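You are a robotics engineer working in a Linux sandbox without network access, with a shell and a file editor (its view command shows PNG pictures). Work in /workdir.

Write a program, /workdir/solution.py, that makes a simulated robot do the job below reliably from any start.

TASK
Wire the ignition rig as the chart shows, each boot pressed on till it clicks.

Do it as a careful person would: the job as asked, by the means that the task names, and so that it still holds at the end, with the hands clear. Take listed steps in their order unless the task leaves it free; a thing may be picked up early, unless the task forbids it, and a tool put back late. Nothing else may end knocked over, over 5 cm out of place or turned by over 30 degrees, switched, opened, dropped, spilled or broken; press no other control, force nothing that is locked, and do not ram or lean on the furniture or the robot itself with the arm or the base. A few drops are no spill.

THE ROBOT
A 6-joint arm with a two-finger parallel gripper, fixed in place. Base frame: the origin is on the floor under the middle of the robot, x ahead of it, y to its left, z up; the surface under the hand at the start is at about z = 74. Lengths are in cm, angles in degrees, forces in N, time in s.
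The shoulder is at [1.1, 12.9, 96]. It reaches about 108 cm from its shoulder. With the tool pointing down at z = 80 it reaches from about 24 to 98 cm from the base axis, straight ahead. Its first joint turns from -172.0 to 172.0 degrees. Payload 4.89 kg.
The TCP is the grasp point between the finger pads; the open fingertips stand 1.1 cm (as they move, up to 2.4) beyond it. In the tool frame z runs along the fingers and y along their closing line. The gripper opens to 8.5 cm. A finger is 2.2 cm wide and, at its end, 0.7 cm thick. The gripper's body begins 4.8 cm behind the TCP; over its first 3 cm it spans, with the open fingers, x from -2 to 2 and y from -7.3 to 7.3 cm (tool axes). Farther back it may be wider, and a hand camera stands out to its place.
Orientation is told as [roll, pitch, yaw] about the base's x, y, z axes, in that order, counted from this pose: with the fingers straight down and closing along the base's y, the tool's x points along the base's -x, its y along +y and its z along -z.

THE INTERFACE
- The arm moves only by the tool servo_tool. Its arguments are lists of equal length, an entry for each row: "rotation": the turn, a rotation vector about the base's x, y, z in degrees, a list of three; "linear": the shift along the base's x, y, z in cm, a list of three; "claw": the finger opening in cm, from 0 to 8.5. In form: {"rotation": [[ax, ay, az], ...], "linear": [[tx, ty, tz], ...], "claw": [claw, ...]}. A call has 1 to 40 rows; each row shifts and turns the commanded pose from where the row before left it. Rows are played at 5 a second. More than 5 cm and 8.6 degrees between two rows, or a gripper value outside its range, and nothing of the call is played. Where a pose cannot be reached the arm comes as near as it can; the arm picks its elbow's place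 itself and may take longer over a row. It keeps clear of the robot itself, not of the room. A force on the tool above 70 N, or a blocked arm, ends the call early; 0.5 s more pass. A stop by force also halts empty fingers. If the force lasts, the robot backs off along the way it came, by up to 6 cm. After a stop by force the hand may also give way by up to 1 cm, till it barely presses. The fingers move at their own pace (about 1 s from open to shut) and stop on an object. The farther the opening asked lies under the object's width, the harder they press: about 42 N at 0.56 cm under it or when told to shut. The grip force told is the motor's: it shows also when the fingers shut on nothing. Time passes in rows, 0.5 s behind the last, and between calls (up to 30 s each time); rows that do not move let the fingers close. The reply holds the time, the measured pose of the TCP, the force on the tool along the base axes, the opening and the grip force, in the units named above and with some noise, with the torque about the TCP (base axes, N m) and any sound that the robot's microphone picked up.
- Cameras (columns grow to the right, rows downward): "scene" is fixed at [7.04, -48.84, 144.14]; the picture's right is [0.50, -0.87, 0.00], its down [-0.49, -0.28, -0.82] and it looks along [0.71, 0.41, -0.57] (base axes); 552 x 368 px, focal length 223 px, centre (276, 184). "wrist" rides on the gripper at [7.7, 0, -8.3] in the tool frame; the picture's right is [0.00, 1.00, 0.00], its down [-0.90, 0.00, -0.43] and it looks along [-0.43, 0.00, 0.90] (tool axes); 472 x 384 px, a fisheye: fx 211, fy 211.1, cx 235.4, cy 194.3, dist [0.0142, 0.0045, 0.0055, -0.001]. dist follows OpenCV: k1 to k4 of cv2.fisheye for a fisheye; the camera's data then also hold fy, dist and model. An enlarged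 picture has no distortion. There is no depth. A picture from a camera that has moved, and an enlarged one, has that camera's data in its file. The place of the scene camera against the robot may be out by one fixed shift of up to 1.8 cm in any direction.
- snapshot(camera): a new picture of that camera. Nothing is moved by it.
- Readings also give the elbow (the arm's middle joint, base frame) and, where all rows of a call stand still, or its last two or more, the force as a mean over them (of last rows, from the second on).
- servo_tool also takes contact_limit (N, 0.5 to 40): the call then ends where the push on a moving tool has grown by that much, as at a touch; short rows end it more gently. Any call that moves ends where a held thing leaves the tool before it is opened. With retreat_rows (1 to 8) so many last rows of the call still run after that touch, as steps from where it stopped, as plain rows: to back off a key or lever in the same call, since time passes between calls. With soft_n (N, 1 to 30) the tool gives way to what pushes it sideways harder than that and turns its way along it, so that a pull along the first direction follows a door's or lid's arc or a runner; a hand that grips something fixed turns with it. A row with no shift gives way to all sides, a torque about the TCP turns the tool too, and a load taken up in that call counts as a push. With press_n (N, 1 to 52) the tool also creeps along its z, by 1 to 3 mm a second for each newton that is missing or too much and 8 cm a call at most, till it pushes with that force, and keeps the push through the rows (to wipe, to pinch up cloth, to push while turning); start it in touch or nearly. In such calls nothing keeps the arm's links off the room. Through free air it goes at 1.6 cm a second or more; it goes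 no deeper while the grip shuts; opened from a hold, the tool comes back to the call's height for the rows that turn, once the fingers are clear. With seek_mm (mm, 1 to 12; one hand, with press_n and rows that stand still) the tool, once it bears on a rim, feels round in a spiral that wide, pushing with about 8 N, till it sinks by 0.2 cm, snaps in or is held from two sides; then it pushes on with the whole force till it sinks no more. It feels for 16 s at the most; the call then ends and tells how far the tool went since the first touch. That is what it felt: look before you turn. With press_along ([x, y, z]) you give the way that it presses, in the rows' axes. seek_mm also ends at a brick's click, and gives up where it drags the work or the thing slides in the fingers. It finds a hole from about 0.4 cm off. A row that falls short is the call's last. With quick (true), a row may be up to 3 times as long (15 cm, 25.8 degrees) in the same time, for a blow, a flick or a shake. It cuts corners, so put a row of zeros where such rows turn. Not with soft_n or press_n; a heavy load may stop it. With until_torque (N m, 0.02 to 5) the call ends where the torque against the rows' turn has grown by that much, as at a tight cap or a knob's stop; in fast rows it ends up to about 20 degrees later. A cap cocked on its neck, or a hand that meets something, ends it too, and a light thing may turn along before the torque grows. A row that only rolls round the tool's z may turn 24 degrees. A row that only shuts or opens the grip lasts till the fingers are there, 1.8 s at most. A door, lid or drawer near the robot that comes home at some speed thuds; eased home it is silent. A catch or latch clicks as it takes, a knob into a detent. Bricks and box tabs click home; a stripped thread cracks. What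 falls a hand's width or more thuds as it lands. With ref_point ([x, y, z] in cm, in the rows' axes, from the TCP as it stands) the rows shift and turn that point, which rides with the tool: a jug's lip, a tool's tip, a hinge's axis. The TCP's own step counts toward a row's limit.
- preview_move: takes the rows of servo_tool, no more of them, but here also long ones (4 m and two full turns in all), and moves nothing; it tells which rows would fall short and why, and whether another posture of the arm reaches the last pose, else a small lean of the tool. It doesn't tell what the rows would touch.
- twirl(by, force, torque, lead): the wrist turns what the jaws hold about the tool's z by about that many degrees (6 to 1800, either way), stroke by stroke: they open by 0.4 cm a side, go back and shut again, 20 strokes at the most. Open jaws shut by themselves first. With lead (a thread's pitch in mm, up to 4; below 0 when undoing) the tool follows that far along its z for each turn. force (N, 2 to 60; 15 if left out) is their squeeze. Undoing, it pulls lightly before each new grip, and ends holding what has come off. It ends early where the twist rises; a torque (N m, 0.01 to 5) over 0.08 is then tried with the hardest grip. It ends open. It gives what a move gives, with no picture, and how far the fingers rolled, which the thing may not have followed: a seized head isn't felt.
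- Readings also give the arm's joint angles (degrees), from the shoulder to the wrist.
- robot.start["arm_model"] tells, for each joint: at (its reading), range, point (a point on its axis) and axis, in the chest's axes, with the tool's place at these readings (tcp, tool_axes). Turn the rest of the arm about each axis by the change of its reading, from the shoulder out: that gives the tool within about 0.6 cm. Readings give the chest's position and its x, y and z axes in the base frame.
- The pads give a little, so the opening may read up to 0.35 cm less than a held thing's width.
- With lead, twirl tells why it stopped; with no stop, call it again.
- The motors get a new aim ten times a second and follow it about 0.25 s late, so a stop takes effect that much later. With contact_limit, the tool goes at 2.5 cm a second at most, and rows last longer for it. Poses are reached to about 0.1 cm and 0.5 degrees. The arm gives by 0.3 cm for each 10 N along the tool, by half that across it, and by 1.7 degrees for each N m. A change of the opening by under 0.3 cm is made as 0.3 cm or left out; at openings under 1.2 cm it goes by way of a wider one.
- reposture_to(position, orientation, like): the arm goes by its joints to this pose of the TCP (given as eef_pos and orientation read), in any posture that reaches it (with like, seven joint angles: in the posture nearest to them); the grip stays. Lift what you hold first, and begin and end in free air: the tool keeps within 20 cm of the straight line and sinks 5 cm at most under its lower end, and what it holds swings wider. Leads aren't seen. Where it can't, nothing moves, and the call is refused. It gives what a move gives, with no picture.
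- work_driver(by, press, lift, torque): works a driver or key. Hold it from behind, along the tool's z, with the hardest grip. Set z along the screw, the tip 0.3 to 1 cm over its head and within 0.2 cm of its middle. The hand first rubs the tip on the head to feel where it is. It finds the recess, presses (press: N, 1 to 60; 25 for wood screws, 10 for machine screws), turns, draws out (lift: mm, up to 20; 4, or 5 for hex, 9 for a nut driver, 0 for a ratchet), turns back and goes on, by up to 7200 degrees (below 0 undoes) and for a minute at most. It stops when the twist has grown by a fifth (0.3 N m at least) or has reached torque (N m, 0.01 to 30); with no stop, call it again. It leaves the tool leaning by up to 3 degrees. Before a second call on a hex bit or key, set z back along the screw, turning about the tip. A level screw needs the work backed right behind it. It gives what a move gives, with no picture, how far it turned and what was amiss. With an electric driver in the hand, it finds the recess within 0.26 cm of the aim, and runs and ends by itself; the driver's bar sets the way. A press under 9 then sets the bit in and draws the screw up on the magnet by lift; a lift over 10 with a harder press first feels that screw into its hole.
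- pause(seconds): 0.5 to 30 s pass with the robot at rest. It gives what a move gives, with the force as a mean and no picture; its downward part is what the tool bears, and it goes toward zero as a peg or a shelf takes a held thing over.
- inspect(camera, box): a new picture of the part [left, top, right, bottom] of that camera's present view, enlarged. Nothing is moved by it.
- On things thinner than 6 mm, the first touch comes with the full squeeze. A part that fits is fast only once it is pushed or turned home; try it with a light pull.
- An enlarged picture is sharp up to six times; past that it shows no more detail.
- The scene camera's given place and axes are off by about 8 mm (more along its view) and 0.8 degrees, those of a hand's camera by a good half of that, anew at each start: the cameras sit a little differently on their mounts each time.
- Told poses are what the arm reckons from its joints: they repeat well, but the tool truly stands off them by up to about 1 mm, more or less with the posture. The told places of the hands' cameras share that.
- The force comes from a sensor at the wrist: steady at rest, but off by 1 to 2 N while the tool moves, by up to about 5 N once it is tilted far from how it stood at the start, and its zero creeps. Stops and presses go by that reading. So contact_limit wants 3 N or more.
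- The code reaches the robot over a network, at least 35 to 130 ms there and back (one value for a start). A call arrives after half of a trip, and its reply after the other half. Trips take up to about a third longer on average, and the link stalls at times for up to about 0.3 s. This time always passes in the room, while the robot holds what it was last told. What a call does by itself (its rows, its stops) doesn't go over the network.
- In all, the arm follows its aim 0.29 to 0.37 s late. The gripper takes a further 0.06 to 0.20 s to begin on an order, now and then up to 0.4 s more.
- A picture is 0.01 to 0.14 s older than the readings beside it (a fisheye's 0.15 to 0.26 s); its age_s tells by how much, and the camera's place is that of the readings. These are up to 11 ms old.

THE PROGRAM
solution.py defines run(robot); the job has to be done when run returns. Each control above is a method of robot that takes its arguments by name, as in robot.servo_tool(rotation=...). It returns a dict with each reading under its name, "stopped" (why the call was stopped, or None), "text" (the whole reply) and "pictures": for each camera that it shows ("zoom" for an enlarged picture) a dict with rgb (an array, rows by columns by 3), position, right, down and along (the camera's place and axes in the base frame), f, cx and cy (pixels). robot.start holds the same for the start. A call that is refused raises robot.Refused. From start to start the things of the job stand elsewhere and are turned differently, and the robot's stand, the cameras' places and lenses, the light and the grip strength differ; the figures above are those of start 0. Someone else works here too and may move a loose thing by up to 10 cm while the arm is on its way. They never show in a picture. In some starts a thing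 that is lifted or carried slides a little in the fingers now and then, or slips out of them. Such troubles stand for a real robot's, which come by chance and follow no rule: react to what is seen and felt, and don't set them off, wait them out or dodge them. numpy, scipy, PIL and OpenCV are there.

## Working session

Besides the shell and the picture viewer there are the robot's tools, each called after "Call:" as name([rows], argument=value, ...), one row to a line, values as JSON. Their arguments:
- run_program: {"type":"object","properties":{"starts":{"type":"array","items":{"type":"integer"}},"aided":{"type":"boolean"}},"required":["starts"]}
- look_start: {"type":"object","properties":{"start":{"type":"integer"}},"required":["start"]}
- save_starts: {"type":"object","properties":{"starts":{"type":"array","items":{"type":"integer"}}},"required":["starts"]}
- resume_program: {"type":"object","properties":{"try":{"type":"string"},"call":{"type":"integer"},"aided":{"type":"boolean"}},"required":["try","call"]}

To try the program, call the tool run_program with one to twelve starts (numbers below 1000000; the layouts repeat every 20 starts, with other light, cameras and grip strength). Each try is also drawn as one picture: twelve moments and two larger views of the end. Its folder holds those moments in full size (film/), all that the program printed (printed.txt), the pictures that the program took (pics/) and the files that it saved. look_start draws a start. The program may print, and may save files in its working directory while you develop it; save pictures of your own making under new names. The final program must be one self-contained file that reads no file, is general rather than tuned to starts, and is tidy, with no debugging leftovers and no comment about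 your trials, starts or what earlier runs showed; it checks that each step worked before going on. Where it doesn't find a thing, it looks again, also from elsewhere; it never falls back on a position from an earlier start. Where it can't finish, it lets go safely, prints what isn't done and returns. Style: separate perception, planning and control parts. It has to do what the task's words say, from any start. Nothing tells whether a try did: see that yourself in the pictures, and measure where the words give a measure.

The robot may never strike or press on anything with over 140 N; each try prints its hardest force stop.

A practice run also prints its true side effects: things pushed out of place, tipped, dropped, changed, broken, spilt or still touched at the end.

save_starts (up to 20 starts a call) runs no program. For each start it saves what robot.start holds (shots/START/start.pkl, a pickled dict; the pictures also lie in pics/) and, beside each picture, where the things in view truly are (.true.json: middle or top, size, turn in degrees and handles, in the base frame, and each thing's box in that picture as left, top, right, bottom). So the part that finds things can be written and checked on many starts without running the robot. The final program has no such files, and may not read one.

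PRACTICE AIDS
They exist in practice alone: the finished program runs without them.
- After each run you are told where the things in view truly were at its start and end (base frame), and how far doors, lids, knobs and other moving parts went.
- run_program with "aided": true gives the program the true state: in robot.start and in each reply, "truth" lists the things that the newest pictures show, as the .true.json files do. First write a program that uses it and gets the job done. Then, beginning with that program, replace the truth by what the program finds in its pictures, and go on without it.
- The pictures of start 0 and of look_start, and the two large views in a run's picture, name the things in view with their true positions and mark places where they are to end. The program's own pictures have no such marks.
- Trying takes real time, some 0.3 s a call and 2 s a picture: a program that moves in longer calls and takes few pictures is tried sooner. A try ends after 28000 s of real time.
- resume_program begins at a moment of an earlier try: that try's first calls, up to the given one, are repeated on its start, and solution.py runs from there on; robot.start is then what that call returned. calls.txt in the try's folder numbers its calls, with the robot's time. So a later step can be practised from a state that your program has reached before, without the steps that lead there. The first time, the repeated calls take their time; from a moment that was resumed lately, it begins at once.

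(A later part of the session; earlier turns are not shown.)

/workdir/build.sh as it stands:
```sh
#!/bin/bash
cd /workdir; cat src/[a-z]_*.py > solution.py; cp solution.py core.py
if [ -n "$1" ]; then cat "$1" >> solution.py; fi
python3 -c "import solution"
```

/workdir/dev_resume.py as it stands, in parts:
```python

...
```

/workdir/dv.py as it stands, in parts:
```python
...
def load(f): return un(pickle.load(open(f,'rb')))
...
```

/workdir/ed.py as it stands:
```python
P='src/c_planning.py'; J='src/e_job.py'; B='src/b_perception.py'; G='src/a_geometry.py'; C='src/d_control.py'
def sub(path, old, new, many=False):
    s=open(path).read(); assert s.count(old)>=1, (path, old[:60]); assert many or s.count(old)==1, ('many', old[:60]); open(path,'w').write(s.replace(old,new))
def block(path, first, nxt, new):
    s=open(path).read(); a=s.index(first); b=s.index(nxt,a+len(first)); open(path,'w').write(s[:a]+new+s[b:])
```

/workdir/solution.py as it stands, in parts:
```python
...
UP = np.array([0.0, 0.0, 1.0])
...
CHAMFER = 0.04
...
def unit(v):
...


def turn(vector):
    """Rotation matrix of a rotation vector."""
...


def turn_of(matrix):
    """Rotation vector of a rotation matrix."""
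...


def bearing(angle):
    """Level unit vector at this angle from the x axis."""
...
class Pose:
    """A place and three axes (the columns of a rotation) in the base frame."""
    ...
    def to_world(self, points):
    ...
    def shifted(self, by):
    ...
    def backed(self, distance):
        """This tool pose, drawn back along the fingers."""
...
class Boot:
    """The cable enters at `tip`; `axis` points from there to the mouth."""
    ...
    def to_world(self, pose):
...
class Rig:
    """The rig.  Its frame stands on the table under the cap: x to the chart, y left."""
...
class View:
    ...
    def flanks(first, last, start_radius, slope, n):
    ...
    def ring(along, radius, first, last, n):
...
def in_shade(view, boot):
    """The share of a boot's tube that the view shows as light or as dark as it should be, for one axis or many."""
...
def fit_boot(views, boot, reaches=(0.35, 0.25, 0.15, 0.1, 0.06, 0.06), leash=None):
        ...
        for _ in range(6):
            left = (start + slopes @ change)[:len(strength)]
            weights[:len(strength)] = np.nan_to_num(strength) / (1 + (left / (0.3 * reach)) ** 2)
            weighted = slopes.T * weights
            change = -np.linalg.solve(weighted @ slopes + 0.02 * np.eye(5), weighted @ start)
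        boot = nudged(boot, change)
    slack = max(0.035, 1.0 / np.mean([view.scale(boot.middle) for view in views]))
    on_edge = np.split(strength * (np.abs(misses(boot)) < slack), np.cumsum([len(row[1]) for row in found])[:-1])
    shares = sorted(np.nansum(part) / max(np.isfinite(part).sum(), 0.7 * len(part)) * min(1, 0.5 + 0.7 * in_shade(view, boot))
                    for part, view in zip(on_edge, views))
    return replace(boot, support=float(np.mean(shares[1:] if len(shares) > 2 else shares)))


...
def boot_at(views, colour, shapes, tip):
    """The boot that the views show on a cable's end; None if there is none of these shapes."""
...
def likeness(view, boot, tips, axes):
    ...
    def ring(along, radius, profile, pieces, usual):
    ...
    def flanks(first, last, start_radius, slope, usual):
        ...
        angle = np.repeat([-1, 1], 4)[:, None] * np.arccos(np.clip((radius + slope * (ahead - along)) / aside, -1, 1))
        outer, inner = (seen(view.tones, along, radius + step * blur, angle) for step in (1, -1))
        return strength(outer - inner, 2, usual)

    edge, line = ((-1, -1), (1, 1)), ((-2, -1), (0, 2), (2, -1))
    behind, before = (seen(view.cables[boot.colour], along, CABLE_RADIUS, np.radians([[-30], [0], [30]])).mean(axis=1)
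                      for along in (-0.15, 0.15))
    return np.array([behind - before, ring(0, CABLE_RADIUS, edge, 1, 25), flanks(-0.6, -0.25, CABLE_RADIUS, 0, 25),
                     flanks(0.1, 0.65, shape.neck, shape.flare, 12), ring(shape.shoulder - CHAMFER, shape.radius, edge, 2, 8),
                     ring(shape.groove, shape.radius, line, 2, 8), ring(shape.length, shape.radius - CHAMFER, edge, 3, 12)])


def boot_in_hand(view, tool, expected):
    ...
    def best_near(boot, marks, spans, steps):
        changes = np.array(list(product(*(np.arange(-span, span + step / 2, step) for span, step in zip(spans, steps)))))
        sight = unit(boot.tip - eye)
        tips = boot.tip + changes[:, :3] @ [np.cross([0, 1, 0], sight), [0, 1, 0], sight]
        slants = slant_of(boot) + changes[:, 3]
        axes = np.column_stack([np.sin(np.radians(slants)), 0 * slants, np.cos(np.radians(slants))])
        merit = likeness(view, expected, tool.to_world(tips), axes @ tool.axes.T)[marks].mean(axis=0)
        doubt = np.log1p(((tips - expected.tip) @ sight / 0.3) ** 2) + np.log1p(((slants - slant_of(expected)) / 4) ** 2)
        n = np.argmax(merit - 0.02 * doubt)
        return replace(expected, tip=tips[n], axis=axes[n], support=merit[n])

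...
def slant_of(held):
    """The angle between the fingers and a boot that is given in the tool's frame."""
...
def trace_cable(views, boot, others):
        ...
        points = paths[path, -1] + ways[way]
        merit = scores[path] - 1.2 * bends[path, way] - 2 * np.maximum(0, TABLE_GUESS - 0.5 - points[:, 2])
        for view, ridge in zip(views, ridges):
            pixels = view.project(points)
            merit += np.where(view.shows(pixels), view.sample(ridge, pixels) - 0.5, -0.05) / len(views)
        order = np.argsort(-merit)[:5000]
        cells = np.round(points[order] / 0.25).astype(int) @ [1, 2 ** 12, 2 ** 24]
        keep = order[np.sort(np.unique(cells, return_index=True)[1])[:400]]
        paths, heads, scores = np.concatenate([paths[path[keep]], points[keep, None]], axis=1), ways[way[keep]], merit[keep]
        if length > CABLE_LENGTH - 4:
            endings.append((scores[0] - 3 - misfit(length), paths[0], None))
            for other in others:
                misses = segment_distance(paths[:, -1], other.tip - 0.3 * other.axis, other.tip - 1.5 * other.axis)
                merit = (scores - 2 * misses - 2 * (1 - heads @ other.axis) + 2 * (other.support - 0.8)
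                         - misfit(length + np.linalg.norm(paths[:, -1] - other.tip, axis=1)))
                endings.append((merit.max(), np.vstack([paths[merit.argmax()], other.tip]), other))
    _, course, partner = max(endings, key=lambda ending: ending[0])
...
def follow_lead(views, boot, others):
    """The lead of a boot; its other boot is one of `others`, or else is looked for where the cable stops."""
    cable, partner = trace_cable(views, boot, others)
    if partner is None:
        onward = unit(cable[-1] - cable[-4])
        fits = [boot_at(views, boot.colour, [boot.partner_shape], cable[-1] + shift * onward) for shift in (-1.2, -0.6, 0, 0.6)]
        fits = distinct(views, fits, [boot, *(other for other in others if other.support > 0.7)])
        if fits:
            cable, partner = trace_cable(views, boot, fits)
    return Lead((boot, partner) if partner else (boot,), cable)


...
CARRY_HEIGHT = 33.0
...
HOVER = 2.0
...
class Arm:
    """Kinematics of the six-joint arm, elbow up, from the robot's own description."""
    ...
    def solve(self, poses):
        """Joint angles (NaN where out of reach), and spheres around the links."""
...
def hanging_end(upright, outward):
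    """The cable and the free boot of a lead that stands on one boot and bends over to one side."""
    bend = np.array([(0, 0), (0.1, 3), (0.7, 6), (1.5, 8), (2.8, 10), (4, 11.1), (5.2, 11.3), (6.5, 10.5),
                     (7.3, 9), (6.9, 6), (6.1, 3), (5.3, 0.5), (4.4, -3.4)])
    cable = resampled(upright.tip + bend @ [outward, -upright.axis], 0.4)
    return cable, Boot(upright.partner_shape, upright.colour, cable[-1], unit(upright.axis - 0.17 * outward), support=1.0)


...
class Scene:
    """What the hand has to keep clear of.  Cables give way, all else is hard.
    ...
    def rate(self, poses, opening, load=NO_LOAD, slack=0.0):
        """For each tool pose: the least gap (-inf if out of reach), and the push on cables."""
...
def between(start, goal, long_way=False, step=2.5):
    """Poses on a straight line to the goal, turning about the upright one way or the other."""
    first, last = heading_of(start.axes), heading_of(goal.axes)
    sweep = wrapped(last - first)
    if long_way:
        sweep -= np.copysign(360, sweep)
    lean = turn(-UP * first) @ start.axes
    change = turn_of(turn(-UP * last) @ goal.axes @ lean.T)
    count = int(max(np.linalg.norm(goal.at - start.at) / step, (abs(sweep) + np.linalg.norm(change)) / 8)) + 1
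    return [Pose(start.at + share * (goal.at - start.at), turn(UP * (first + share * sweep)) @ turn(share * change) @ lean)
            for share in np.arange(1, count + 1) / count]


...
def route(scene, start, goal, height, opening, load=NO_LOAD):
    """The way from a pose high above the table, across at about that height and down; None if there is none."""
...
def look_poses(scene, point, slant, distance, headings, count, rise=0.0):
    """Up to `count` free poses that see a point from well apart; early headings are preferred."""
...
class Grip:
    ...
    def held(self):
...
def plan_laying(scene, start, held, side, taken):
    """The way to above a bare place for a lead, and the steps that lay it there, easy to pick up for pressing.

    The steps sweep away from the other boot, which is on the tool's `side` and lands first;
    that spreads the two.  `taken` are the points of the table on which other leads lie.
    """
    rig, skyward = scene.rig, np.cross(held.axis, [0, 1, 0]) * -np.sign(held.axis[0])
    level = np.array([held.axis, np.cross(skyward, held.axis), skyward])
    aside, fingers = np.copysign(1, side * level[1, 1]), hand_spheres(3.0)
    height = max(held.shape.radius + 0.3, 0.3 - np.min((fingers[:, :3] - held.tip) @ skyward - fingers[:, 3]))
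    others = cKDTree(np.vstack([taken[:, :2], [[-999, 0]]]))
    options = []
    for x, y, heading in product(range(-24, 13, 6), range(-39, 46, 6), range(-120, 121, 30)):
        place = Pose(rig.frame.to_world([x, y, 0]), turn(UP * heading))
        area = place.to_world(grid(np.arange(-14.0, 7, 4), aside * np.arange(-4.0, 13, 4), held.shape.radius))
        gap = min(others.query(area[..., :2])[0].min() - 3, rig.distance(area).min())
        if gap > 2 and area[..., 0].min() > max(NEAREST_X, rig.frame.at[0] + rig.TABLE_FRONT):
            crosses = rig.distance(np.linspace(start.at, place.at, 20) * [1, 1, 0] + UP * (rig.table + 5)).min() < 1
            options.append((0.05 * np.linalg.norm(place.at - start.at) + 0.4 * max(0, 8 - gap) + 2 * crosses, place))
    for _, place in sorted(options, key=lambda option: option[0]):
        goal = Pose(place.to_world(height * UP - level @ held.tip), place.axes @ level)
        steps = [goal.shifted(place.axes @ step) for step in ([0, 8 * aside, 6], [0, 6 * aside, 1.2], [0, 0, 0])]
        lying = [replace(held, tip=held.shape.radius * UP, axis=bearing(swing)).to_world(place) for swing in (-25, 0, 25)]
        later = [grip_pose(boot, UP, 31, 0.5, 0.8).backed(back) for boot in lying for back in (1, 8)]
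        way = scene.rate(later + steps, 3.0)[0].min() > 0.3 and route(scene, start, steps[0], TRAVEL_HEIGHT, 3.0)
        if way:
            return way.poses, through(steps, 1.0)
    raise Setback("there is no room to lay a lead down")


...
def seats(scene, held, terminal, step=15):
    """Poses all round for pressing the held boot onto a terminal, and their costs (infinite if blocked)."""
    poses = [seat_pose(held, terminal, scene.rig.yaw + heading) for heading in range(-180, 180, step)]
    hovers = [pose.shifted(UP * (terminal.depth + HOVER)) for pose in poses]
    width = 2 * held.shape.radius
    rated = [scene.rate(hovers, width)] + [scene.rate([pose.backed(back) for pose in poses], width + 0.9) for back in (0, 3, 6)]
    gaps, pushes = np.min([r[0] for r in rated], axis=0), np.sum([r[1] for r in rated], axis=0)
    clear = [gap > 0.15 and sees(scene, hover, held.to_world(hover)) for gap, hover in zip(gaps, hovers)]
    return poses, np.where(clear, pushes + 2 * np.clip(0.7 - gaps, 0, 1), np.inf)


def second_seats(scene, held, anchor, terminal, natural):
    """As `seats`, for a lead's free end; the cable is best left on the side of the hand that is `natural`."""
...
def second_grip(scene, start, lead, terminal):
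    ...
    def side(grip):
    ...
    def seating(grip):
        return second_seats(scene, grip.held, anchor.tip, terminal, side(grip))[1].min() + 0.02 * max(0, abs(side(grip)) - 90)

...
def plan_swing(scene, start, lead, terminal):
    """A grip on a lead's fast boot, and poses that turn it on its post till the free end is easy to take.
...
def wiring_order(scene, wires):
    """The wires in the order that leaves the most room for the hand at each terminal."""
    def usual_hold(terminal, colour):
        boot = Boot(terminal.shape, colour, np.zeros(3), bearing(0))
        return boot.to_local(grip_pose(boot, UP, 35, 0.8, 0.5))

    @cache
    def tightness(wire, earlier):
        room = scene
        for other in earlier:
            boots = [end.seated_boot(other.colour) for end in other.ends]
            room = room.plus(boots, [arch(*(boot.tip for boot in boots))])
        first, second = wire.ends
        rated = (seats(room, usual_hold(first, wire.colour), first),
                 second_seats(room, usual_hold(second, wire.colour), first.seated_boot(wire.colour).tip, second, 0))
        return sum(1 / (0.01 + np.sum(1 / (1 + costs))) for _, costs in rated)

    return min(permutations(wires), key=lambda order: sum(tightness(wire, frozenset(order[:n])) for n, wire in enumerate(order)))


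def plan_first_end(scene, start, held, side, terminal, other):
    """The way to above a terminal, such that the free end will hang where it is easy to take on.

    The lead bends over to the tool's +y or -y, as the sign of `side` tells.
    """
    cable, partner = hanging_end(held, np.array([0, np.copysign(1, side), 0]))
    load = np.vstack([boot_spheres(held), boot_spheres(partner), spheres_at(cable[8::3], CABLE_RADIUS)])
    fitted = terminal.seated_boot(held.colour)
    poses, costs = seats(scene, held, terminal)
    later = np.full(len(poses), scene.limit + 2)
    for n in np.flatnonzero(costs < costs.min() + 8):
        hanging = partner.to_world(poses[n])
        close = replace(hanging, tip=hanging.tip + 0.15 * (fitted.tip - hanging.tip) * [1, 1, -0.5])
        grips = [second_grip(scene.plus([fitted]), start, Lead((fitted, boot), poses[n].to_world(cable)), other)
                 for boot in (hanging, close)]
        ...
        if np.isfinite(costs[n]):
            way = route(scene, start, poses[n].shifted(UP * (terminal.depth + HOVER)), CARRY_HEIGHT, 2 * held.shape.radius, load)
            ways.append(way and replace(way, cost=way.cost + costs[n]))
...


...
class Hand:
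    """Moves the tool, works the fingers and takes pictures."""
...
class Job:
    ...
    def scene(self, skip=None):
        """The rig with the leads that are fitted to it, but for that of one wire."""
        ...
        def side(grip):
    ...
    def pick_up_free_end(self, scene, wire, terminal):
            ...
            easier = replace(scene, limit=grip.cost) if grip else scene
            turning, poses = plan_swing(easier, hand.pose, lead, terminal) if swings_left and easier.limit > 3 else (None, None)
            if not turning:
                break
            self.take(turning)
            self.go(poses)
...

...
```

```bash
cd /workdir && cp solution.py /tmp/before_wrap.py && cat > /tmp/wrap.py <<'EOF'
from ed import *
sub(B, """    shares = sorted(np.nansum(part) / max(np.isfinite(part).sum(), 0.7 * len(part)) * min(1, 0.5 + 0.7 * in_shade(view, boot))
                    for part, view in zip(on_edge, views))""",
"""    shares = sorted(np.nansum(part) / max(np.isfinite(part).sum(), 0.7 * len(part))
                    * min(1, 0.5 + 0.7 * in_shade(view, boot)) for part, view in zip(on_edge, views))""")
sub(B, """                     flanks(0.1, 0.65, shape.neck, shape.flare, 12), ring(shape.shoulder - CHAMFER, shape.radius, edge, 2, 8),
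                     ring(shape.groove, shape.radius, line, 2, 8), ring(shape.length, shape.radius - CHAMFER, edge, 3, 12)])""",
"""                     flanks(0.1, 0.65, shape.neck, shape.flare, 12),
                     ring(shape.shoulder - CHAMFER, shape.radius, edge, 2, 8),
                     ring(shape.groove, shape.radius, line, 2, 8),
                     ring(shape.length, shape.radius - CHAMFER, edge, 3, 12)])""")
sub(B, """        changes = np.array(list(product(*(np.arange(-span, span + step / 2, step) for span, step in zip(spans, steps)))))""",
"""        changes = np.array(list(product(*(np.arange(-span, span + step / 2, step)
                                          for span, step in zip(spans, steps)))))""")
sub(B, """        doubt = np.log1p(((tips - expected.tip) @ sight / 0.3) ** 2) + np.log1p(((slants - slant_of(expected)) / 4) ** 2)""",
"""        doubt = (np.log1p(((tips - expected.tip) @ sight / 0.3) ** 2)
                 + np.log1p(((slants - slant_of(expected)) / 4) ** 2))""")
sub(B, """        paths, heads, scores = np.concatenate([paths[path[keep]], points[keep, None]], axis=1), ways[way[keep]], merit[keep]""",
"""        paths = np.concatenate([paths[path[keep]], points[keep, None]], axis=1)
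        heads, scores = ways[way[keep]], merit[keep]""")
sub(B, """        fits = [boot_at(views, boot.colour, [boot.partner_shape], cable[-1] + shift * onward) for shift in (-1.2, -0.6, 0, 0.6)]""",
"""        fits = [boot_at(views, boot.colour, [boot.partner_shape], cable[-1] + shift * onward)
                for shift in (-1.2, -0.6, 0, 0.6)]""")
sub(P, """    return cable, Boot(upright.partner_shape, upright.colour, cable[-1], unit(upright.axis - 0.17 * outward), support=1.0)""",
"""    axis = unit(upright.axis - 0.17 * outward)
    return cable, Boot(upright.partner_shape, upright.colour, cable[-1], axis, support=1.0)""")
sub(P, """    return [Pose(start.at + share * (goal.at - start.at), turn(UP * (first + share * sweep)) @ turn(share * change) @ lean)
""", """    return [Pose(start.at + share * (goal.at - start.at),
                 turn(UP * (first + share * sweep)) @ turn(share * change) @ lean)
""")
sub(P, """        lying = [replace(held, tip=held.shape.radius * UP, axis=bearing(swing)).to_world(place) for swing in (-25, 0, 25)]""",
"""        lying = [replace(held, tip=held.shape.radius * UP, axis=bearing(swing)).to_world(place)
                 for swing in (-25, 0, 25)]""")
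sub(P, """    rated = [scene.rate(hovers, width)] + [scene.rate([pose.backed(back) for pose in poses], width + 0.9) for back in (0, 3, 6)]""",
"""    rated = [scene.rate(hovers, width)]
    rated += [scene.rate([pose.backed(back) for pose in poses], width + 0.9) for back in (0, 3, 6)]""")
sub(P, """        return second_seats(scene, grip.held, anchor.tip, terminal, side(grip))[1].min() + 0.02 * max(0, abs(side(grip)) - 90)""",
"""        _, costs = second_seats(scene, grip.held, anchor.tip, terminal, side(grip))
        return costs.min() + 0.02 * max(0, abs(side(grip)) - 90)""")
sub(P, """    return min(permutations(wires), key=lambda order: sum(tightness(wire, frozenset(order[:n])) for n, wire in enumerate(order)))""",
"""    return min(permutations(wires),
               key=lambda order: sum(tightness(wire, frozenset(order[:n])) for n, wire in enumerate(order)))""")
sub(P, """            way = route(scene, start, poses[n].shifted(UP * (terminal.depth + HOVER)), CARRY_HEIGHT, 2 * held.shape.radius, load)""",
"""            above = poses[n].shifted(UP * (terminal.depth + HOVER))
            way = route(scene, start, above, CARRY_HEIGHT, 2 * held.shape.radius, load)""")
sub(J, """            turning, poses = plan_swing(easier, hand.pose, lead, terminal) if swings_left and easier.limit > 3 else (None, None)
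            if not turning:
                break
""", """            if not swings_left or easier.limit <= 3:
                break
            turning, poses = plan_swing(easier, hand.pose, lead, terminal)
            if not turning:
                break
""")
EOF
PYTHONPATH=. python3 /tmp/wrap.py && ./build.sh && awk 'length>120{print FILENAME":"FNR}' solution.py; diff <(python3 -c "import ast;print(ast.unparse(ast.parse(open('/tmp/before_wrap.py').read())))") <(python3 -c "import ast;print(ast.unparse(ast.parse(open('solution.py').read())))") | cut -c1-220; grep -n "open(\|truth\|pickle\|import os\|import time" solution.py; wc solution.py
```

```text
767c767,768
<         paths, heads, scores = (np.concatenate([paths[path[keep]], points[keep, None]], axis=1), ways[way[keep]], merit[keep])
---
>         paths = np.concatenate([paths[path[keep]], points[keep, None]], axis=1)
>         heads, scores = (ways[way[keep]], merit[keep])
934c935,936
<     return (cable, Boot(upright.partner_shape, upright.colour, cable[-1], unit(upright.axis - 0.17 * outward), support=1.0))
---
>     axis = unit(upright.axis - 0.17 * outward)
>     return (cable, Boot(upright.partner_shape, upright.colour, cable[-1], axis, support=1.0))
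1266c1268,1269
<     rated = [scene.rate(hovers, width)] + [scene.rate([pose.backed(back) for pose in poses], width + 0.9) for back in (0, 3, 6)]
---
>     rated = [scene.rate(hovers, width)]
>     rated += [scene.rate([pose.backed(back) for pose in poses], width + 0.9) for back in (0, 3, 6)]
1287c1290,1291
<         return second_seats(scene, grip.held, anchor.tip, terminal, side(grip))[1].min() + 0.02 * max(0, abs(side(grip)) - 90)
---
>         _, costs = second_seats(scene, grip.held, anchor.tip, terminal, side(grip))
>         return costs.min() + 0.02 * max(0, abs(side(grip)) - 90)
1363c1367,1368
<             way = route(scene, start, poses[n].shifted(UP * (terminal.depth + HOVER)), CARRY_HEIGHT, 2 * held.shape.radius, load)
---
>             above = poses[n].shifted(UP * (terminal.depth + HOVER))
>             way = route(scene, start, above, CARRY_HEIGHT, 2 * held.shape.radius, load)
1823c1828,1830
<             turning, poses = plan_swing(easier, hand.pose, lead, terminal) if swings_left and easier.limit > 3 else (None, None)
---
>             if not swings_left or easier.limit <= 3:
>                 break
>             turning, poses = plan_swing(easier, hand.pose, lead, terminal)
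  2129  12495 103708 solution.py
```

```bash
cd /workdir && (timeout 250 python3 t31.py 2>&1 | tail -8; timeout 280 python3 sim1.py 12b3 2>&1 | tail -8) | cut -c1-200
```

```text
[ 89.41 -13.38  80.25] 24.86700182797793 1.4519851335564713
[ 84.11 -13.43 103.41] (array([16.24]), array([0.])) (array([16.16]), array([0.])) [[-22.83  56.49  19.56  61.53  79.24 -49.32]] [[-167.  -92.   14.  -61.   15. -170.]
 [ 167.  109.  158.  268.  165.  170.]]
route [91.95 17.45 82.86] 120 True
[85.02 13.45 76.86]
12b  3 side+1: first h  90 cost  6.4 | grip h 100 sl50 op2.7 cost  2.3 push 0.0 | carry cost  0.7 push 0.0 top 13 h 105  t 1 1
12b  3 side-1: first h  75 cost  6.3 | grip h-100 sl37 op3.4 cost  1.8 push 0.0 | carry cost  2.4 push 0.0 top 23 h 105  t 2 1
```

Call:
run_program(starts=[115,116,117,100,107], aided=false)

```text
start 115: the program ran to its end; ended at 1134 s after 456 calls; force stops 0; side effects: none; picture: runs/031_start115/film.png
truly, at the start (base frame, cm): blue coil lead middle [55.4, 22.7, 74.4]; short tower boot middle [55.9, 13.6, 74.9], turned -63.0 degrees; short tower boot middle [60.1, 14.9, 74.9], turned -92.0 degrees; red plug lead middle [69.0, 21.9, 74.4]; short tower boot middle [70.9, 12.8, 74.9], turned -59.0 degrees; long plug boot middle [74.7, 15.1, 74.8], turned -65.0 degrees; red plug lead middle [82.9, 21.5, 74.4]; short tower boot middle [82.9, 12.2, 74.9], turned -71.0 degrees; long plug boot middle [87.1, 13.7, 74.8], turned -76.0 degrees; red plug lead middle [62.7, -39.2, 74.4]; short tower boot middle [64.7, -30.2, 74.9], turned -112.0 degrees; long plug boot middle [68.5, -32.5, 74.8], turned -65.0 degrees; red plug lead middle [72.6, -47.0, 74.4]; short tower boot middle [74.6, -37.9, 74.9], turned -111.0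 degrees; long plug boot middle [78.4, -40.2, 74.8], turned -65.0 degrees
truly, at the end (base frame, cm): blue coil lead middle [67.3, -6.9, 92.8]; short tower boot middle [66.0, 0.5, 85.2], turned 121.0 degrees; short tower boot middle [66.7, -13.5, 83.8], turned -170.0 degrees; red plug lead middle [71.6, -18.0, 91.1]; short tower boot middle [64.4, -15.8, 82.6], turned -114.0 degrees; long plug boot middle [78.7, -21.4, 83.3], turned -91.0 degrees; red plug lead middle [73.7, -14.7, 91.6]; short tower boot middle [69.1, -15.8, 82.6], turned -71.0 degrees; long plug boot middle [78.7, -13.9, 83.3], turned -76.0 degrees; red plug lead middle [73.9, -5.0, 91.0]; short tower boot middle [69.1, -11.1, 82.6], turned 10.0 degrees; long plug boot middle [78.7, 1.4, 83.3], turned -104.0 degrees; red plug lead middle [71.5, -9.1, 90.8]; short tower boot middle [64.4, -11.1, 82.6], turned -10.0 degrees; long plug boot middle [78.7, -6.3, 83.3], turned 90.0 degrees

start 116: the program ran to its end; ended at 1170 s after 452 calls; force stops 0; side effects: none; picture: runs/031_start116/film.png
truly, at the start (base frame, cm): blue coil lead middle [42.7, 13.1, 74.4]; short tower boot middle [38.7, 4.8, 74.9], turned -91.0 degrees; short tower boot middle [43.0, 4.0, 74.9], turned -121.0 degrees; red plug lead middle [58.9, 20.5, 74.4]; short tower boot middle [59.9, 11.2, 74.9], turned -65.0 degrees; long plug boot middle [63.9, 13.2, 74.8], turned -71.0 degrees; red plug lead middle [74.8, 25.6, 74.4]; short tower boot middle [70.3, 17.5, 74.9], turned -100.0 degrees; long plug boot middle [74.6, 16.8, 74.8], turned -106.0 degrees; red plug lead middle [53.1, -43.1, 74.4]; short tower boot middle [47.7, -35.7, 74.9], turned -62.0 degrees; long plug boot middle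 [51.9, -34.4, 74.8], turned -16.0 degrees; red plug lead middle [70.2, -39.7, 74.4]; short tower boot middle [65.1, -31.9, 74.9], turned -66.0 degrees; long plug boot middle [69.4, -30.9, 74.8], turned -19.0 degrees
truly, at the end (base frame, cm): blue coil lead middle [57.7, -7.2, 92.2]; short tower boot middle [56.7, -13.5, 83.8], turned 6.0 degrees; short tower boot middle [56.0, 0.5, 85.2], turned 150.0 degrees; red plug lead middle [63.2, -4.1, 90.9]; short tower boot middle [59.1, -11.1, 82.6], turned -105.0 degrees; long plug boot middle [68.7, 1.5, 83.3], turned -59.0 degrees; red plug lead middle [61.6, -17.8, 91.1]; short tower boot middle [54.4, -15.8, 82.6], turned -107.0 degrees; long plug boot middle [68.7, -21.4, 83.3], turned -90.0 degrees; red plug lead middle [60.9, -8.4, 90.8]; short tower boot middle [54.4, -11.1, 82.6], turned -59.0 degrees; long plug boot middle [68.7, -6.2, 83.3], turned 76.0 degrees; red plug lead middle [64.2, -16.8, 89.7]; short tower boot middle [59.1, -15.9, 82.6], turned -76.0 degrees; long plug boot middle [68.7, -13.8, 83.3], turned 60.0 degrees

start 117: the program ran to its end; ended at 1300 s after 546 calls; force stops 0; side effects: none; picture: runs/031_start117/film.png
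truly, at the start (base frame, cm): blue coil lead middle [35.6, 20.9, 74.4]; short tower boot middle [35.4, 11.8, 74.9], turned -67.0 degrees; short tower boot middle [39.7, 12.8, 74.9], turned -97.0 degrees; red plug lead middle [57.8, 27.6, 74.4]; short tower boot middle [58.0, 18.3, 74.9], turned -70.0 degrees; long plug boot middle [62.1, 19.9, 74.8], turned -75.0 degrees; red plug lead middle [72.1, 28.8, 74.4]; short tower boot middle [67.6, 20.6, 74.9], turned -100.0 degrees; long plug boot middle [71.9, 19.9, 74.8], turned -106.0 degrees; red plug lead middle [42.0, -34.6, 74.4]; short tower boot middle [46.3, -26.4, 74.9], turned -126.0 degrees; long plug boot middle [49.3, -29.6, 74.8], turned -79.0 degrees; red plug lead middle [65.9, -35.5, 74.4]; short tower boot middle [64.9, -26.3, 74.9], turned -92.0 degrees; long plug boot middle [69.2, -27.2, 74.8], turned -46.0 degrees
truly, at the end (base frame, cm): blue coil lead middle [35.6, 20.9, 74.4]; short tower boot middle [35.4, 11.8, 74.9], turned -67.0 degrees; short tower boot middle [39.7, 12.8, 74.9], turned -97.0 degrees; red plug lead middle [61.7, -2.5, 90.9]; short tower boot middle [54.4, -6.1, 82.6], turned -78.0 degrees; long plug boot middle [68.7, -1.2, 83.3], turned -136.0 degrees; red plug lead middle [61.7, -13.0, 91.1]; short tower boot middle [54.4, -10.8, 82.6], turned -133.0 degrees; long plug boot middle [68.7, -16.5, 83.3], turned -92.0 degrees; red plug lead middle [62.7, 0.2, 90.9]; short tower boot middle [59.1, -6.1, 82.6], turned 11.0 degrees; long plug boot middle [68.7, 6.4, 83.3], turned -104.0 degrees; red plug lead middle [63.7, -12.1, 90.0]; short tower boot middle [59.1, -10.8, 82.6], turned -84.0 degrees; long plug boot middle [68.7, -8.8, 83.3], turned 61.0 degrees
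Trying again: the hand fell short of where it was sent.
Trying again: the hand fell short of where it was sent.
Trying again: the hand fell short of where it was sent.
Trying again: the hand fell short of where it was sent.
Trying again: the hand fell short of where it was sent.
Trying again: the hand fell short of where it was sent.
Trying again: the hand fell short of where it was sent.
Not done: the blue lead from the coil to the centre tower.

start 100: the program ran to its end; ended at 1194 s after 482 calls; force stops 0; side effects: none; picture: runs/031_start100/film.png
truly, at the start (base frame, cm): blue coil lead middle [50.3, 14.7, 74.4]; short tower boot middle [45.5, 6.9, 74.9], turned -97.0 degrees; short tower boot middle [49.7, 5.6, 74.9], turned -126.0 degrees; red plug lead middle [68.1, 24.3, 74.4]; short tower boot middle [69.0, 15.0, 74.9], turned -66.0 degrees; long plug boot middle [73.0, 16.9, 74.8], turned -71.0 degrees; red plug lead middle [80.4, 24.9, 74.4]; short tower boot middle [79.3, 15.7, 74.9], turned -78.0 degrees; long plug boot middle [83.6, 16.6, 74.8], turned -84.0 degrees; red plug lead middle [64.8, -45.2, 74.4]; short tower boot middle [66.2, -36.1, 74.9], turned -107.0 degrees; long plug boot middle [70.1, -38.1, 74.8], turned -61.0 degrees; red plug lead middle [88.7, -32.7, 74.4]; short tower boot middle [86.1, -23.8, 74.9], turned -83.0 degrees; long plug boot middle [90.6, -24.0, 74.8], turned -36.0 degrees
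truly, at the end (base frame, cm): blue coil lead middle [67.3, -7.0, 92.8]; short tower boot middle [66.0, 0.5, 85.2], turned 119.0 degrees; short tower boot middle [66.7, -13.5, 83.8], turned -174.0 degrees; red plug lead middle [71.0, -7.4, 91.0]; short tower boot middle [64.4, -11.1, 82.6], turned -59.0 degrees; long plug boot middle [78.7, -6.2, 83.3], turned -104.0 degrees; red plug lead middle [73.7, -5.0, 91.1]; short tower boot middle [69.1, -11.1, 82.6], turned -80.0 degrees; long plug boot middle [78.7, 1.4, 83.3], turned -61.0 degrees; red plug lead middle [74.0, -16.8, 89.9]; short tower boot middle [69.1, -15.8, 82.6], turned -74.0 degrees; long plug boot middle [78.7, -13.8, 83.3], turned 75.0 degrees; red plug lead middle [70.7, -19.2, 90.5]; short tower boot middle [64.4, -15.8, 82.6], turned -148.0 degrees; long plug boot middle [78.7, -21.4, 83.3], turned 90.0 degrees

start 107: the program ran to its end; ended at 1230 s after 482 calls; force stops 0; side effects: none; picture: runs/031_start107/film.png
truly, at the start (base frame, cm): blue coil lead middle [55.9, 24.1, 74.4]; short tower boot middle [56.1, 15.0, 74.9], turned -65.0 degrees; short tower boot middle [60.3, 16.2, 74.9], turned -94.0 degrees; red plug lead middle [68.2, 19.1, 74.4]; short tower boot middle [65.7, 10.1, 74.9], turned -86.0 degrees; long plug boot middle [70.1, 10.4, 74.8], turned -92.0 degrees; red plug lead middle [87.3, 16.4, 74.4]; short tower boot middle [80.9, 9.7, 74.9], turned -115.0 degrees; long plug boot middle [84.9, 7.8, 74.8], turned -121.0 degrees; red plug lead middle [54.9, -41.9, 74.4]; short tower boot middle [55.3, -32.6, 74.9], turned -101.0 degrees; long plug boot middle [59.4, -34.2, 74.8], turned -54.0 degrees; red plug lead middle [68.8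, -40.8, 74.4]; short tower boot middle [71.0, -31.8, 74.9], turned -112.0 degrees; long plug boot middle [74.7, -34.2, 74.8], turned -66.0 degrees
truly, at the end (base frame, cm): blue coil lead middle [62.3, -7.0, 92.7]; short tower boot middle [61.0, 0.5, 85.2], turned 121.0 degrees; short tower boot middle [61.7, -13.5, 83.8], turned -169.0 degrees; red plug lead middle [66.3, -7.0, 90.8]; short tower boot middle [59.4, -11.2, 82.6], turned -47.0 degrees; long plug boot middle [73.7, -6.3, 83.3], turned -92.0 degrees; red plug lead middle [66.6, -18.1, 91.1]; short tower boot middle [59.4, -15.8, 82.6], turned -132.0 degrees; long plug boot middle [73.7, -21.5, 83.3], turned -91.0 degrees; red plug lead middle [67.0, -4.6, 90.4]; short tower boot middle [64.1, -11.1, 82.6], turned 0.0 degrees; long plug boot middle [73.7, 1.3, 83.3], turned 76.0 degrees; red plug lead middle [68.4, -16.5, 90.5]; short tower boot middle [64.0, -15.8, 82.6], turned -70.0 degrees; long plug boot middle [73.7, -13.9, 83.3], turned 61.0 degrees
```

```bash
cd /workdir && ls runs/031_start117 && wc -l runs/031_start117/calls.txt && head -c 600 runs/031_start117/calls.txt; ls runs/031_start117/pics | head -100 | tr '\n' ' '
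```

```text
calls.txt
film
film.png
pics
printed.txt
solution.py
546 runs/031_start117/calls.txt
1 1.3 s servo_tool
2 3.3 s servo_tool
3 4.4 s pause
4 4.5 s snapshot
5 7.1 s servo_tool
6 8.3 s pause
7 8.4 s inspect
8 12.2 s servo_tool
9 13.9 s servo_tool
10 15.1 s pause
11 15.2 s inspect
12 16.6 s servo_tool
13 20.6 s servo_tool
14 21.7 s pause
15 21.8 s inspect
16 24.2 s servo_tool
17 25.3 s pause
18 25.4 s inspect
19 29.2 s servo_tool
20 30.9 s servo_tool
21 32.1 s pause
22 32.2 s inspect
23 33.6 s servo_tool
24 38.0 s servo_tool
25 39.1 s pause
26 39.2 s inspect
27 42.2 s servo_tool
28 43.3 s pause
29 43.5 s inspect
30 51.5 s servo_tool
31 52.6 s pause
32 52.7 s snapshot
33 57.5 s serv000_scene.json 000_scene.png 000_wrist.json 000_wrist.png 004_wrist.json 004_wrist.png 008_zoom.json 008_zoom.png 013_zoom.json 013_zoom.png 018_zoom.json 018_zoom.png 021_zoom.json 021_zoom.png 026_zoom.json 026_zoom.png 031_zoom.json 031_zoom.png 035_zoom.json 035_zoom.png 039_wrist.json 039_wrist.png 043_wrist.json 043_wrist.png 047_zoom.json 047_zoom.png 051_zoom.json 051_zoom.png 054_zoom.json 054_zoom.png 063_zoom.json 063_zoom.png 070_zoom.json 070_zoom.png 079_zoom.json 079_zoom.png 094_zoom.json 094_zoom.png 098_zoom.json 098_zoom.png 101_zoom.json 101_zoom.png 107_zoom.json 107_zoom.png 114_zoom.json 114_zoom.png 118_zoom.json 118_zoom.png 132_zoom.json 132_zoom.png 135_zoom.json 135_zoom.png 138_zoom.json 138_zoom.png 141_zoom.json 141_zoom.png 145_wrist.json 145_wrist.png 148_wrist.json 148_wrist.png 151_zoom.json 151_zoom.png 155_zoom.json 155_zoom.png 158_zoom.json 158_zoom.png 165_zoom.json 165_zoom.png 169_zoom.json 169_zoom.png 178_zoom.json 178_zoom.png 190_zoom.json 190_zoom.png 194_zoom.json 194_zoom.png 197_zoom.json 197_zoom.png 203_zoom.json 203_zoom.png 214_zoom.json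 214_zoom.png 217_zoom.json 217_zoom.png 220_zoom.json 220_zoom.png 226_zoom.json 226_zoom.png 232_zoom.json 232_zoom.png 236_zoom.json 236_zoom.png 249_zoom.json 249_zoom.png 252_zoom.json 252_zoom.png 255_zoom.json 255_zoom.png 258_zoom.json 258_zoom.png 
```

View /workdir/runs/031_start117/film.png

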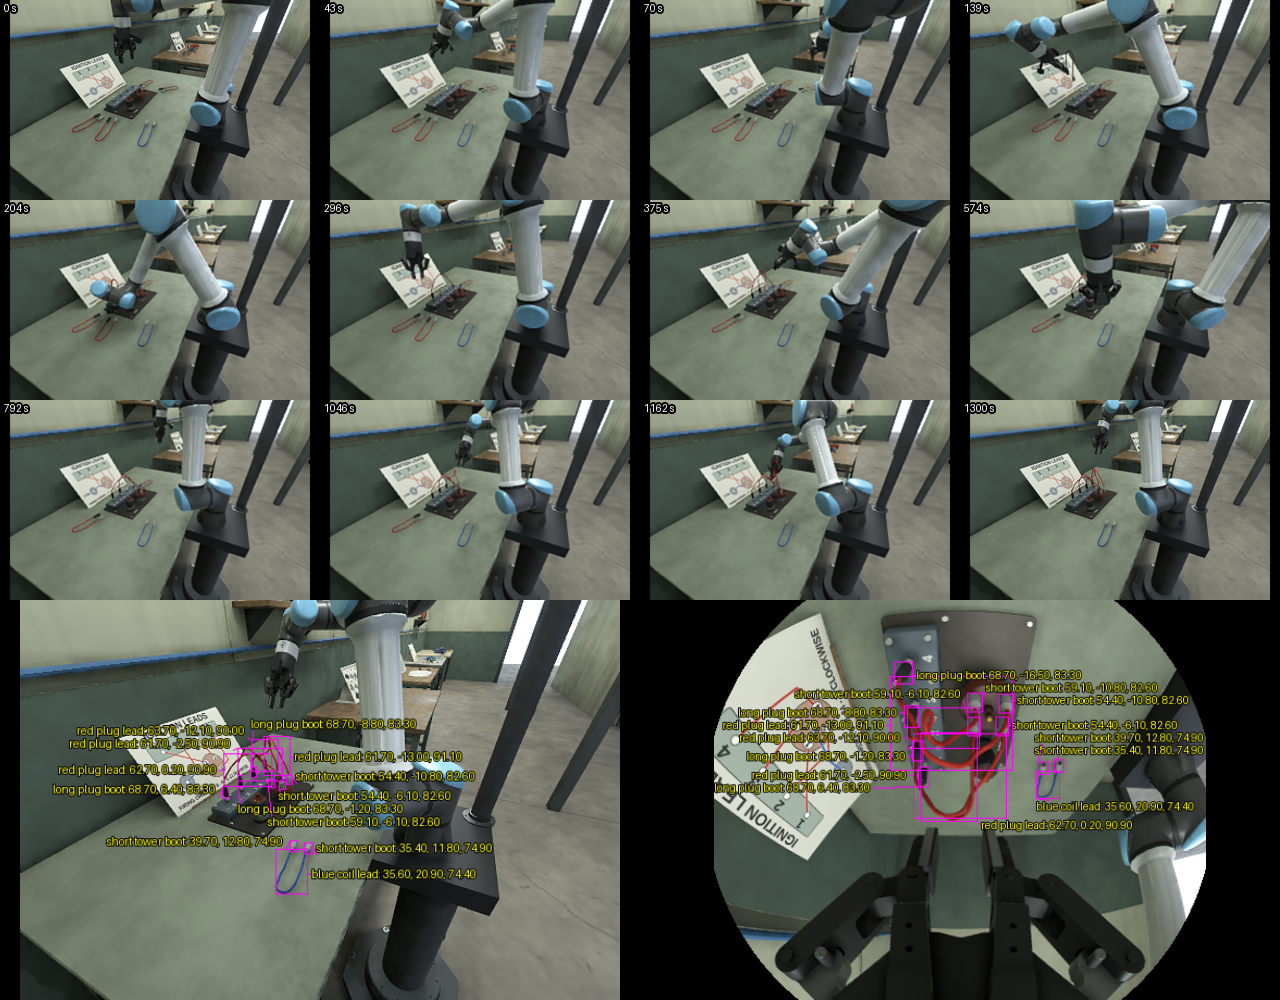

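```bash
cd /workdir && sed -n 100,190p runs/031_start117/calls.txt | awk '{printf "%s:%s:%s  ", $1,$2,substr($4,1,5)}'; echo; cat runs/031_start117/printed.txt | head; cat mkresume.py; cat dev_log.py | head -120; cat devbuild.sh
```

```text
100:232.6:servo  101:234.4:servo  102:237.3:servo  103:243.1:servo  104:244.5:servo  105:248.3:servo  106:249.4:pause  107:249.5:inspe  108:251.9:servo  109:253.0:pause  110:253.1:inspe  111:255.5:servo  112:256.6:pause  113:256.8:inspe  114:259.4:servo  115:260.7:pause  116:260.8:inspe  117:265.4:servo  118:266.6:pause  119:266.6:snaps  120:271.5:servo  121:272.6:pause  122:272.7:snaps  123:278.2:servo  124:279.3:pause  125:279.4:inspe  126:283.0:servo  127:284.1:pause  128:284.2:inspe  129:287.8:servo  130:288.9:pause  131:289.1:inspe  132:296.4:servo  133:300.4:servo  134:302.1:servo  135:304.7:servo  136:305.8:pause  137:306.0:inspe  138:309.0:servo  139:310.9:servo  140:312.0:pause  141:312.1:inspe  142:322.7:servo  143:324.5:servo  144:328.1:servo  145:336.3:servo  146:343.2:servo  147:344.4:pause  148:344.5:inspe  149:346.5:servo  150:347.7:servo  151:348.8:pause  152:354.8:servo  153:356.4:servo  154:359.3:servo  155:365.0:servo  156:366.4:servo  157:371.2:servo  158:372.3:pause  159:372.4:inspe  160:375.0:servo  161:376.1:pause  162:376.2:inspe  163:378.8:servo  164:379.9:pause  165:380.0:inspe  166:408.9:servo  167:412.9:servo  168:419.1:servo  169:420.2:pause  170:420.4:inspe  171:423.4:servo  172:425.3:servo  173:428.3:servo  174:430.1:servo  175:433.1:servo  176:438.6:servo  177:440.0:servo  178:445.5:servo  179:446.7:pause  180:446.8:inspe  181:449.4:servo  182:450.5:pause  183:450.6:inspe  184:453.2:servo  185:454.4:pause  186:454.4:inspe  187:486.0:servo  188:490.0:servo  189:496.9:servo  190:498.0:pause  
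Trying again: the hand fell short of where it was sent.
Trying again: the hand fell short of where it was sent.
Trying again: the hand fell short of where it was sent.
Trying again: the hand fell short of where it was sent.
Trying again: the hand fell short of where it was sent.
Trying again: the hand fell short of where it was sent.
Trying again: the hand fell short of where it was sent.
Not done: the blue lead from the coil to the centre tower.
import sys,glob,pickle,subprocess,numpy as np
run,done,half=sys.argv[1:4]
d=pickle.load(open(sorted(glob.glob(run+'/find_leads*'))[0],'rb'))
open('dev_tmp.py','w').write(open('dev_log.py').read()+f"\nRIG=({[float(x) for x in d[3][1]]},{float(d[3][2])}); MOUNT={[float(x) for x in d[0][0][2]]}; DONE='{done}'; HALF='{half}'\n"+open('dev_resume.py').read())
subprocess.run(['./build.sh','dev_tmp.py'])


# ---- dev logging ----
import pickle, time, traceback
_log = open('log.txt', 'w'); _n = [0]; _H = [None]; _T = [None]
def L(*a):
    with np.printoptions(precision=2, suppress=True, linewidth=200):
        print(f'[{_n[0]}]', *a, file=_log, flush=True)
def B(b):
    with np.printoptions(precision=2, suppress=True): return f'<{b.colour[0]}{b.shape.name[0]} {b.middle} {b.axis} s{b.support:.2f}>'
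def show(x):
    if isinstance(x, Boot): return B(x)
    if isinstance(x, Lead): return '{' + ' '.join(map(B, x.boots)) + f' L{length_of(x.cable):.0f}' + '}'
    if isinstance(x, Terminal): return x.name
    if isinstance(x, Wire): return x.ends[0].name
    if isinstance(x, Way): return f'way {x.cost:.1f} top {max(p.at[2] for p in x.poses) - 74:.0f} to {show(x.poses[-1])}'
    if isinstance(x, Grip): return f'grip {x.cost:.1f} op{x.opening:.1f} sl{slant_of(x.held):.0f} {show(x.pose)} {B(x.held)}'
    if isinstance(x, Pose): return f'P({np.round(x.at,1)} h{heading_of(x.axes):.0f})'
    if isinstance(x, np.ndarray): return f'arr{x.shape}' if x.size > 6 else str(np.round(x, 2))
    if isinstance(x, (list, tuple)): return '[' + ', '.join(map(show, x[:12] if not (x and isinstance(x[0], Pose)) else [x[0], x[-1]])) + ']'
    if isinstance(x, (str, int, float, bool, np.bool_)) or x is None: return str(round(x, 2) if isinstance(x, float) else x)
    return type(x).__name__
def _plain(x):
    if isinstance(x, View): return ('view', x.picture, _H[0].mount)
    if isinstance(x, Boot): return ('boot', x.shape.name, x.colour, x.tip, x.axis, x.support)
    if isinstance(x, Lead): return ('lead', _plain(list(x.boots)), x.cable)
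    if isinstance(x, Pose): return ('pose', x.at, x.axes)
    if isinstance(x, Rig): return ('rig', x.frame.at, x.yaw)
    if isinstance(x, (list, tuple)): return [_plain(y) for y in x]
    return x
def dump(name, things):
    pickle.dump(_plain(things), open(f'{name}_{_n[0]:04d}.pkl', 'wb'))
    if _T[0]: pickle.dump(_T[0], open(f'truth_{_n[0]:04d}.pkl', 'wb'))
def wrap(owner, name, save=False, enter=True, leave=True):
    f = getattr(owner, name) if isinstance(owner, type) else owner[name]
    def g(*a, **k):
        if enter: L('>', name, *map(show, a[1:]))
        try: r = f(*a, **k)
        except Setback as e:
            L('!', name, e); raise
        if leave and r is not None: L('<', name, show(r))
        if save: dump(name, [*a, r])
        return r
    if isinstance(owner, type): setattr(owner, name, g)
    else: owner[name] = g
class Spy:
    def __init__(self, robot): self._r = robot; self.start = robot.start; self.Refused = robot.Refused
    def __getattr__(self, name):
        f = getattr(self._r, name)
        def g(**k):
            r = f(**k); _n[0] += 1
            if 'truth' in r and name in ('inspect', 'snapshot'): _T[0] = r['truth']
            if r.get('stopped') or r.get('heard'): L('   reply', name, str(r.get('stopped'))[:110], r.get('heard'), r.get('force'))
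            return r
        return g
for _name in ('fit_first_end', 'fit_second_end', 'recover', 'lay_elsewhere', 'take', 'sits_on_a_close_look'): wrap(Job, _name, leave=_name.startswith('sits'))
wrap(Job, 'find_free_end', enter=False); wrap(Hand, 'press', enter=False)
for _name in ('plan_swing', 'plan_first_end', 'plan_second_end', 'wiring_order', 'calibrate'): wrap(globals(), _name, enter=False)
for _name in ('find_leads', 'boot_in_hand'): wrap(globals(), _name, True, False)
_V = [None]; _look = Job.look_from
def look_from(self, *a): _V[0] = _look(self, *a); return _V[0]
Job.look_from = look_from
def _after(name):
    f = getattr(Job, name)
    def g(self, *a):
        try: return f(self, *a)
        finally:
            dump(name, [_V[0], None, None, self.rig, list(self.fitted.values())])
            if name == 'inspect': L('inspect seated', len(self.seated), [f'{len(l.boots)}:{length_of(l.cable):.0f}/{l.cable[:,2].max()-74:.0f}' for l in self.fitted.values()])
    setattr(Job, name, g)
_after('inspect'); _after('find_free_end')
_rows = Hand.rows
def rows(self, shifts, turns=None, **o):
    r = _rows(self, shifts, turns, **o)
    if 'press_n' in o: L('     pressed', self.pose.at, 'F', self.force, 'op', self.opening)
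    return r
Hand.rows = rows
_init = Hand.__init__
def init(self, robot): _init(self, robot); _H[0] = self
Hand.__init__ = init
_run = run
def run(robot):
    try: _run(Spy(robot))
    except Exception:
        L(traceback.format_exc()[-900:]); print(traceback.format_exc()[-150:])
    print('calls', _n[0], 'cpu', round(time.process_time()))
#!/bin/bash
cd /workdir; ./build.sh dev_log.py; sed -i 's/TRIES_PER_WIRE = 7/TRIES_PER_WIRE = 4/' solution.py
```

```bash
cd /workdir && python3 - <<'EOF'
import json,glob
for f in sorted(glob.glob('runs/031_start117/pics/*.json'))[28:60]:
    d=json.load(open(f)); print(f.split('/')[-1], [round(x,1) for x in d['position']], [round(x,2) for x in d['along']])
EOF
```

```text
145_wrist.json [45.1, 26.5, 119.5] [0.51, -0.0, -0.86]
148_wrist.json [45.3, -36.5, 119.6] [0.51, 0.0, -0.86]
151_zoom.json [48.9, 44.9, 108.8] [0.32, -0.61, -0.72]
155_zoom.json [40.2, 17.8, 109.0] [0.61, 0.31, -0.72]
158_zoom.json [67.4, 9.3, 109.0] [-0.31, 0.61, -0.73]
165_zoom.json [60.0, 27.1, 90.5] [0.12, -0.45, -0.88]
169_zoom.json [61.1, 23.2, 87.5] [0.12, -0.45, -0.89]
178_zoom.json [68.6, -13.7, 90.6] [-0.0, 0.88, -0.47]
190_zoom.json [48.9, 17.7, 104.4] [0.58, -0.72, -0.37]
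194_zoom.json [39.9, -0.6, 104.3] [0.93, -0.02, -0.36]
197_zoom.json [48.2, -19.3, 104.3] [0.62, 0.7, -0.37]
203_zoom.json [81.9, -8.9, 90.5] [-0.77, 0.45, -0.47]
214_zoom.json [50.6, 17.9, 104.2] [0.6, -0.71, -0.36]
217_zoom.json [42.4, 0.3, 104.4] [0.93, -0.0, -0.37]
220_zoom.json [50.6, -17.4, 104.4] [0.6, 0.71, -0.37]
226_zoom.json [55.0, 10.8, 88.4] [0.63, -0.65, -0.43]
232_zoom.json [57.3, 8.8, 84.5] [0.63, -0.64, -0.43]
236_zoom.json [42.1, -2.8, 89.3] [0.86, -0.23, -0.46]
249_zoom.json [46.1, 13.0, 110.4] [0.54, -0.66, -0.52]
252_zoom.json [37.9, -2.8, 110.2] [0.85, -0.08, -0.52]
255_zoom.json [43.1, -19.9, 110.4] [0.66, 0.54, -0.52]
258_zoom.json [61.0, -28.2, 110.4] [-0.01, 0.85, -0.53]
261_wrist.json [45.0, 26.5, 119.6] [0.51, -0.0, -0.86]
264_wrist.json [45.3, -36.5, 119.6] [0.51, 0.0, -0.86]
268_zoom.json [24.6, 37.2, 109.0] [0.39, -0.57, -0.73]
273_zoom.json [46.0, 12.9, 110.3] [0.55, -0.65, -0.52]
276_zoom.json [37.8, -2.7, 110.3] [0.85, -0.08, -0.52]
279_zoom.json [43.2, -19.9, 110.4] [0.65, 0.55, -0.53]
282_zoom.json [61.0, -28.2, 110.3] [0.0, 0.85, -0.53]
285_wrist.json [45.1, 26.5, 119.7] [0.51, 0.0, -0.86]
289_wrist.json [45.2, -36.5, 119.4] [0.51, -0.0, -0.86]
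292_zoom.json [24.3, 37.2, 109.0] [0.39, -0.57, -0.72]
```

```bash
cd /workdir && cp solution.py final_v1.py && cat > dev_prev.py <<'EOF'


import pickle
def run(robot):
    hand, arm = Hand(robot), Arm(robot.start)
    print(robot.start["arm_model"]); print(arm.base, arm.upper, arm.fore, arm.offset, arm.link, arm.hand)
    rig = Rig([56.7, -8.5, 74], 0)
    scene = Scene(arm, rig, (), np.zeros((0, 3)))
    def preview(goal):
        chain = [hand.pose] + between(hand.pose, goal, step=6)[1::2] + [goal]
        shifts = [(b.at - a.at).tolist() for a, b in zip(chain, chain[1:])]
        turns = [turn_of(b.axes @ a.axes.T).tolist() for a, b in zip(chain, chain[1:])]
        return robot.preview_move(rotation=turns, linear=shifts, claw=[3.0] * len(shifts))
    for pose in look_poses(scene, np.array([36.5, 19.5, 74.3]), 30, 28, (0, 90, -90, 45, -45, 135, -135, 30, -30), 3):
        r = preview(pose)
        print(pose.at.round(1), arm.solve([pose])[0].round(0), {k: v for k, v in r.items() if k != 'pictures'})
EOF
./build.sh dev_prev.py
```

```text
(no output)
```

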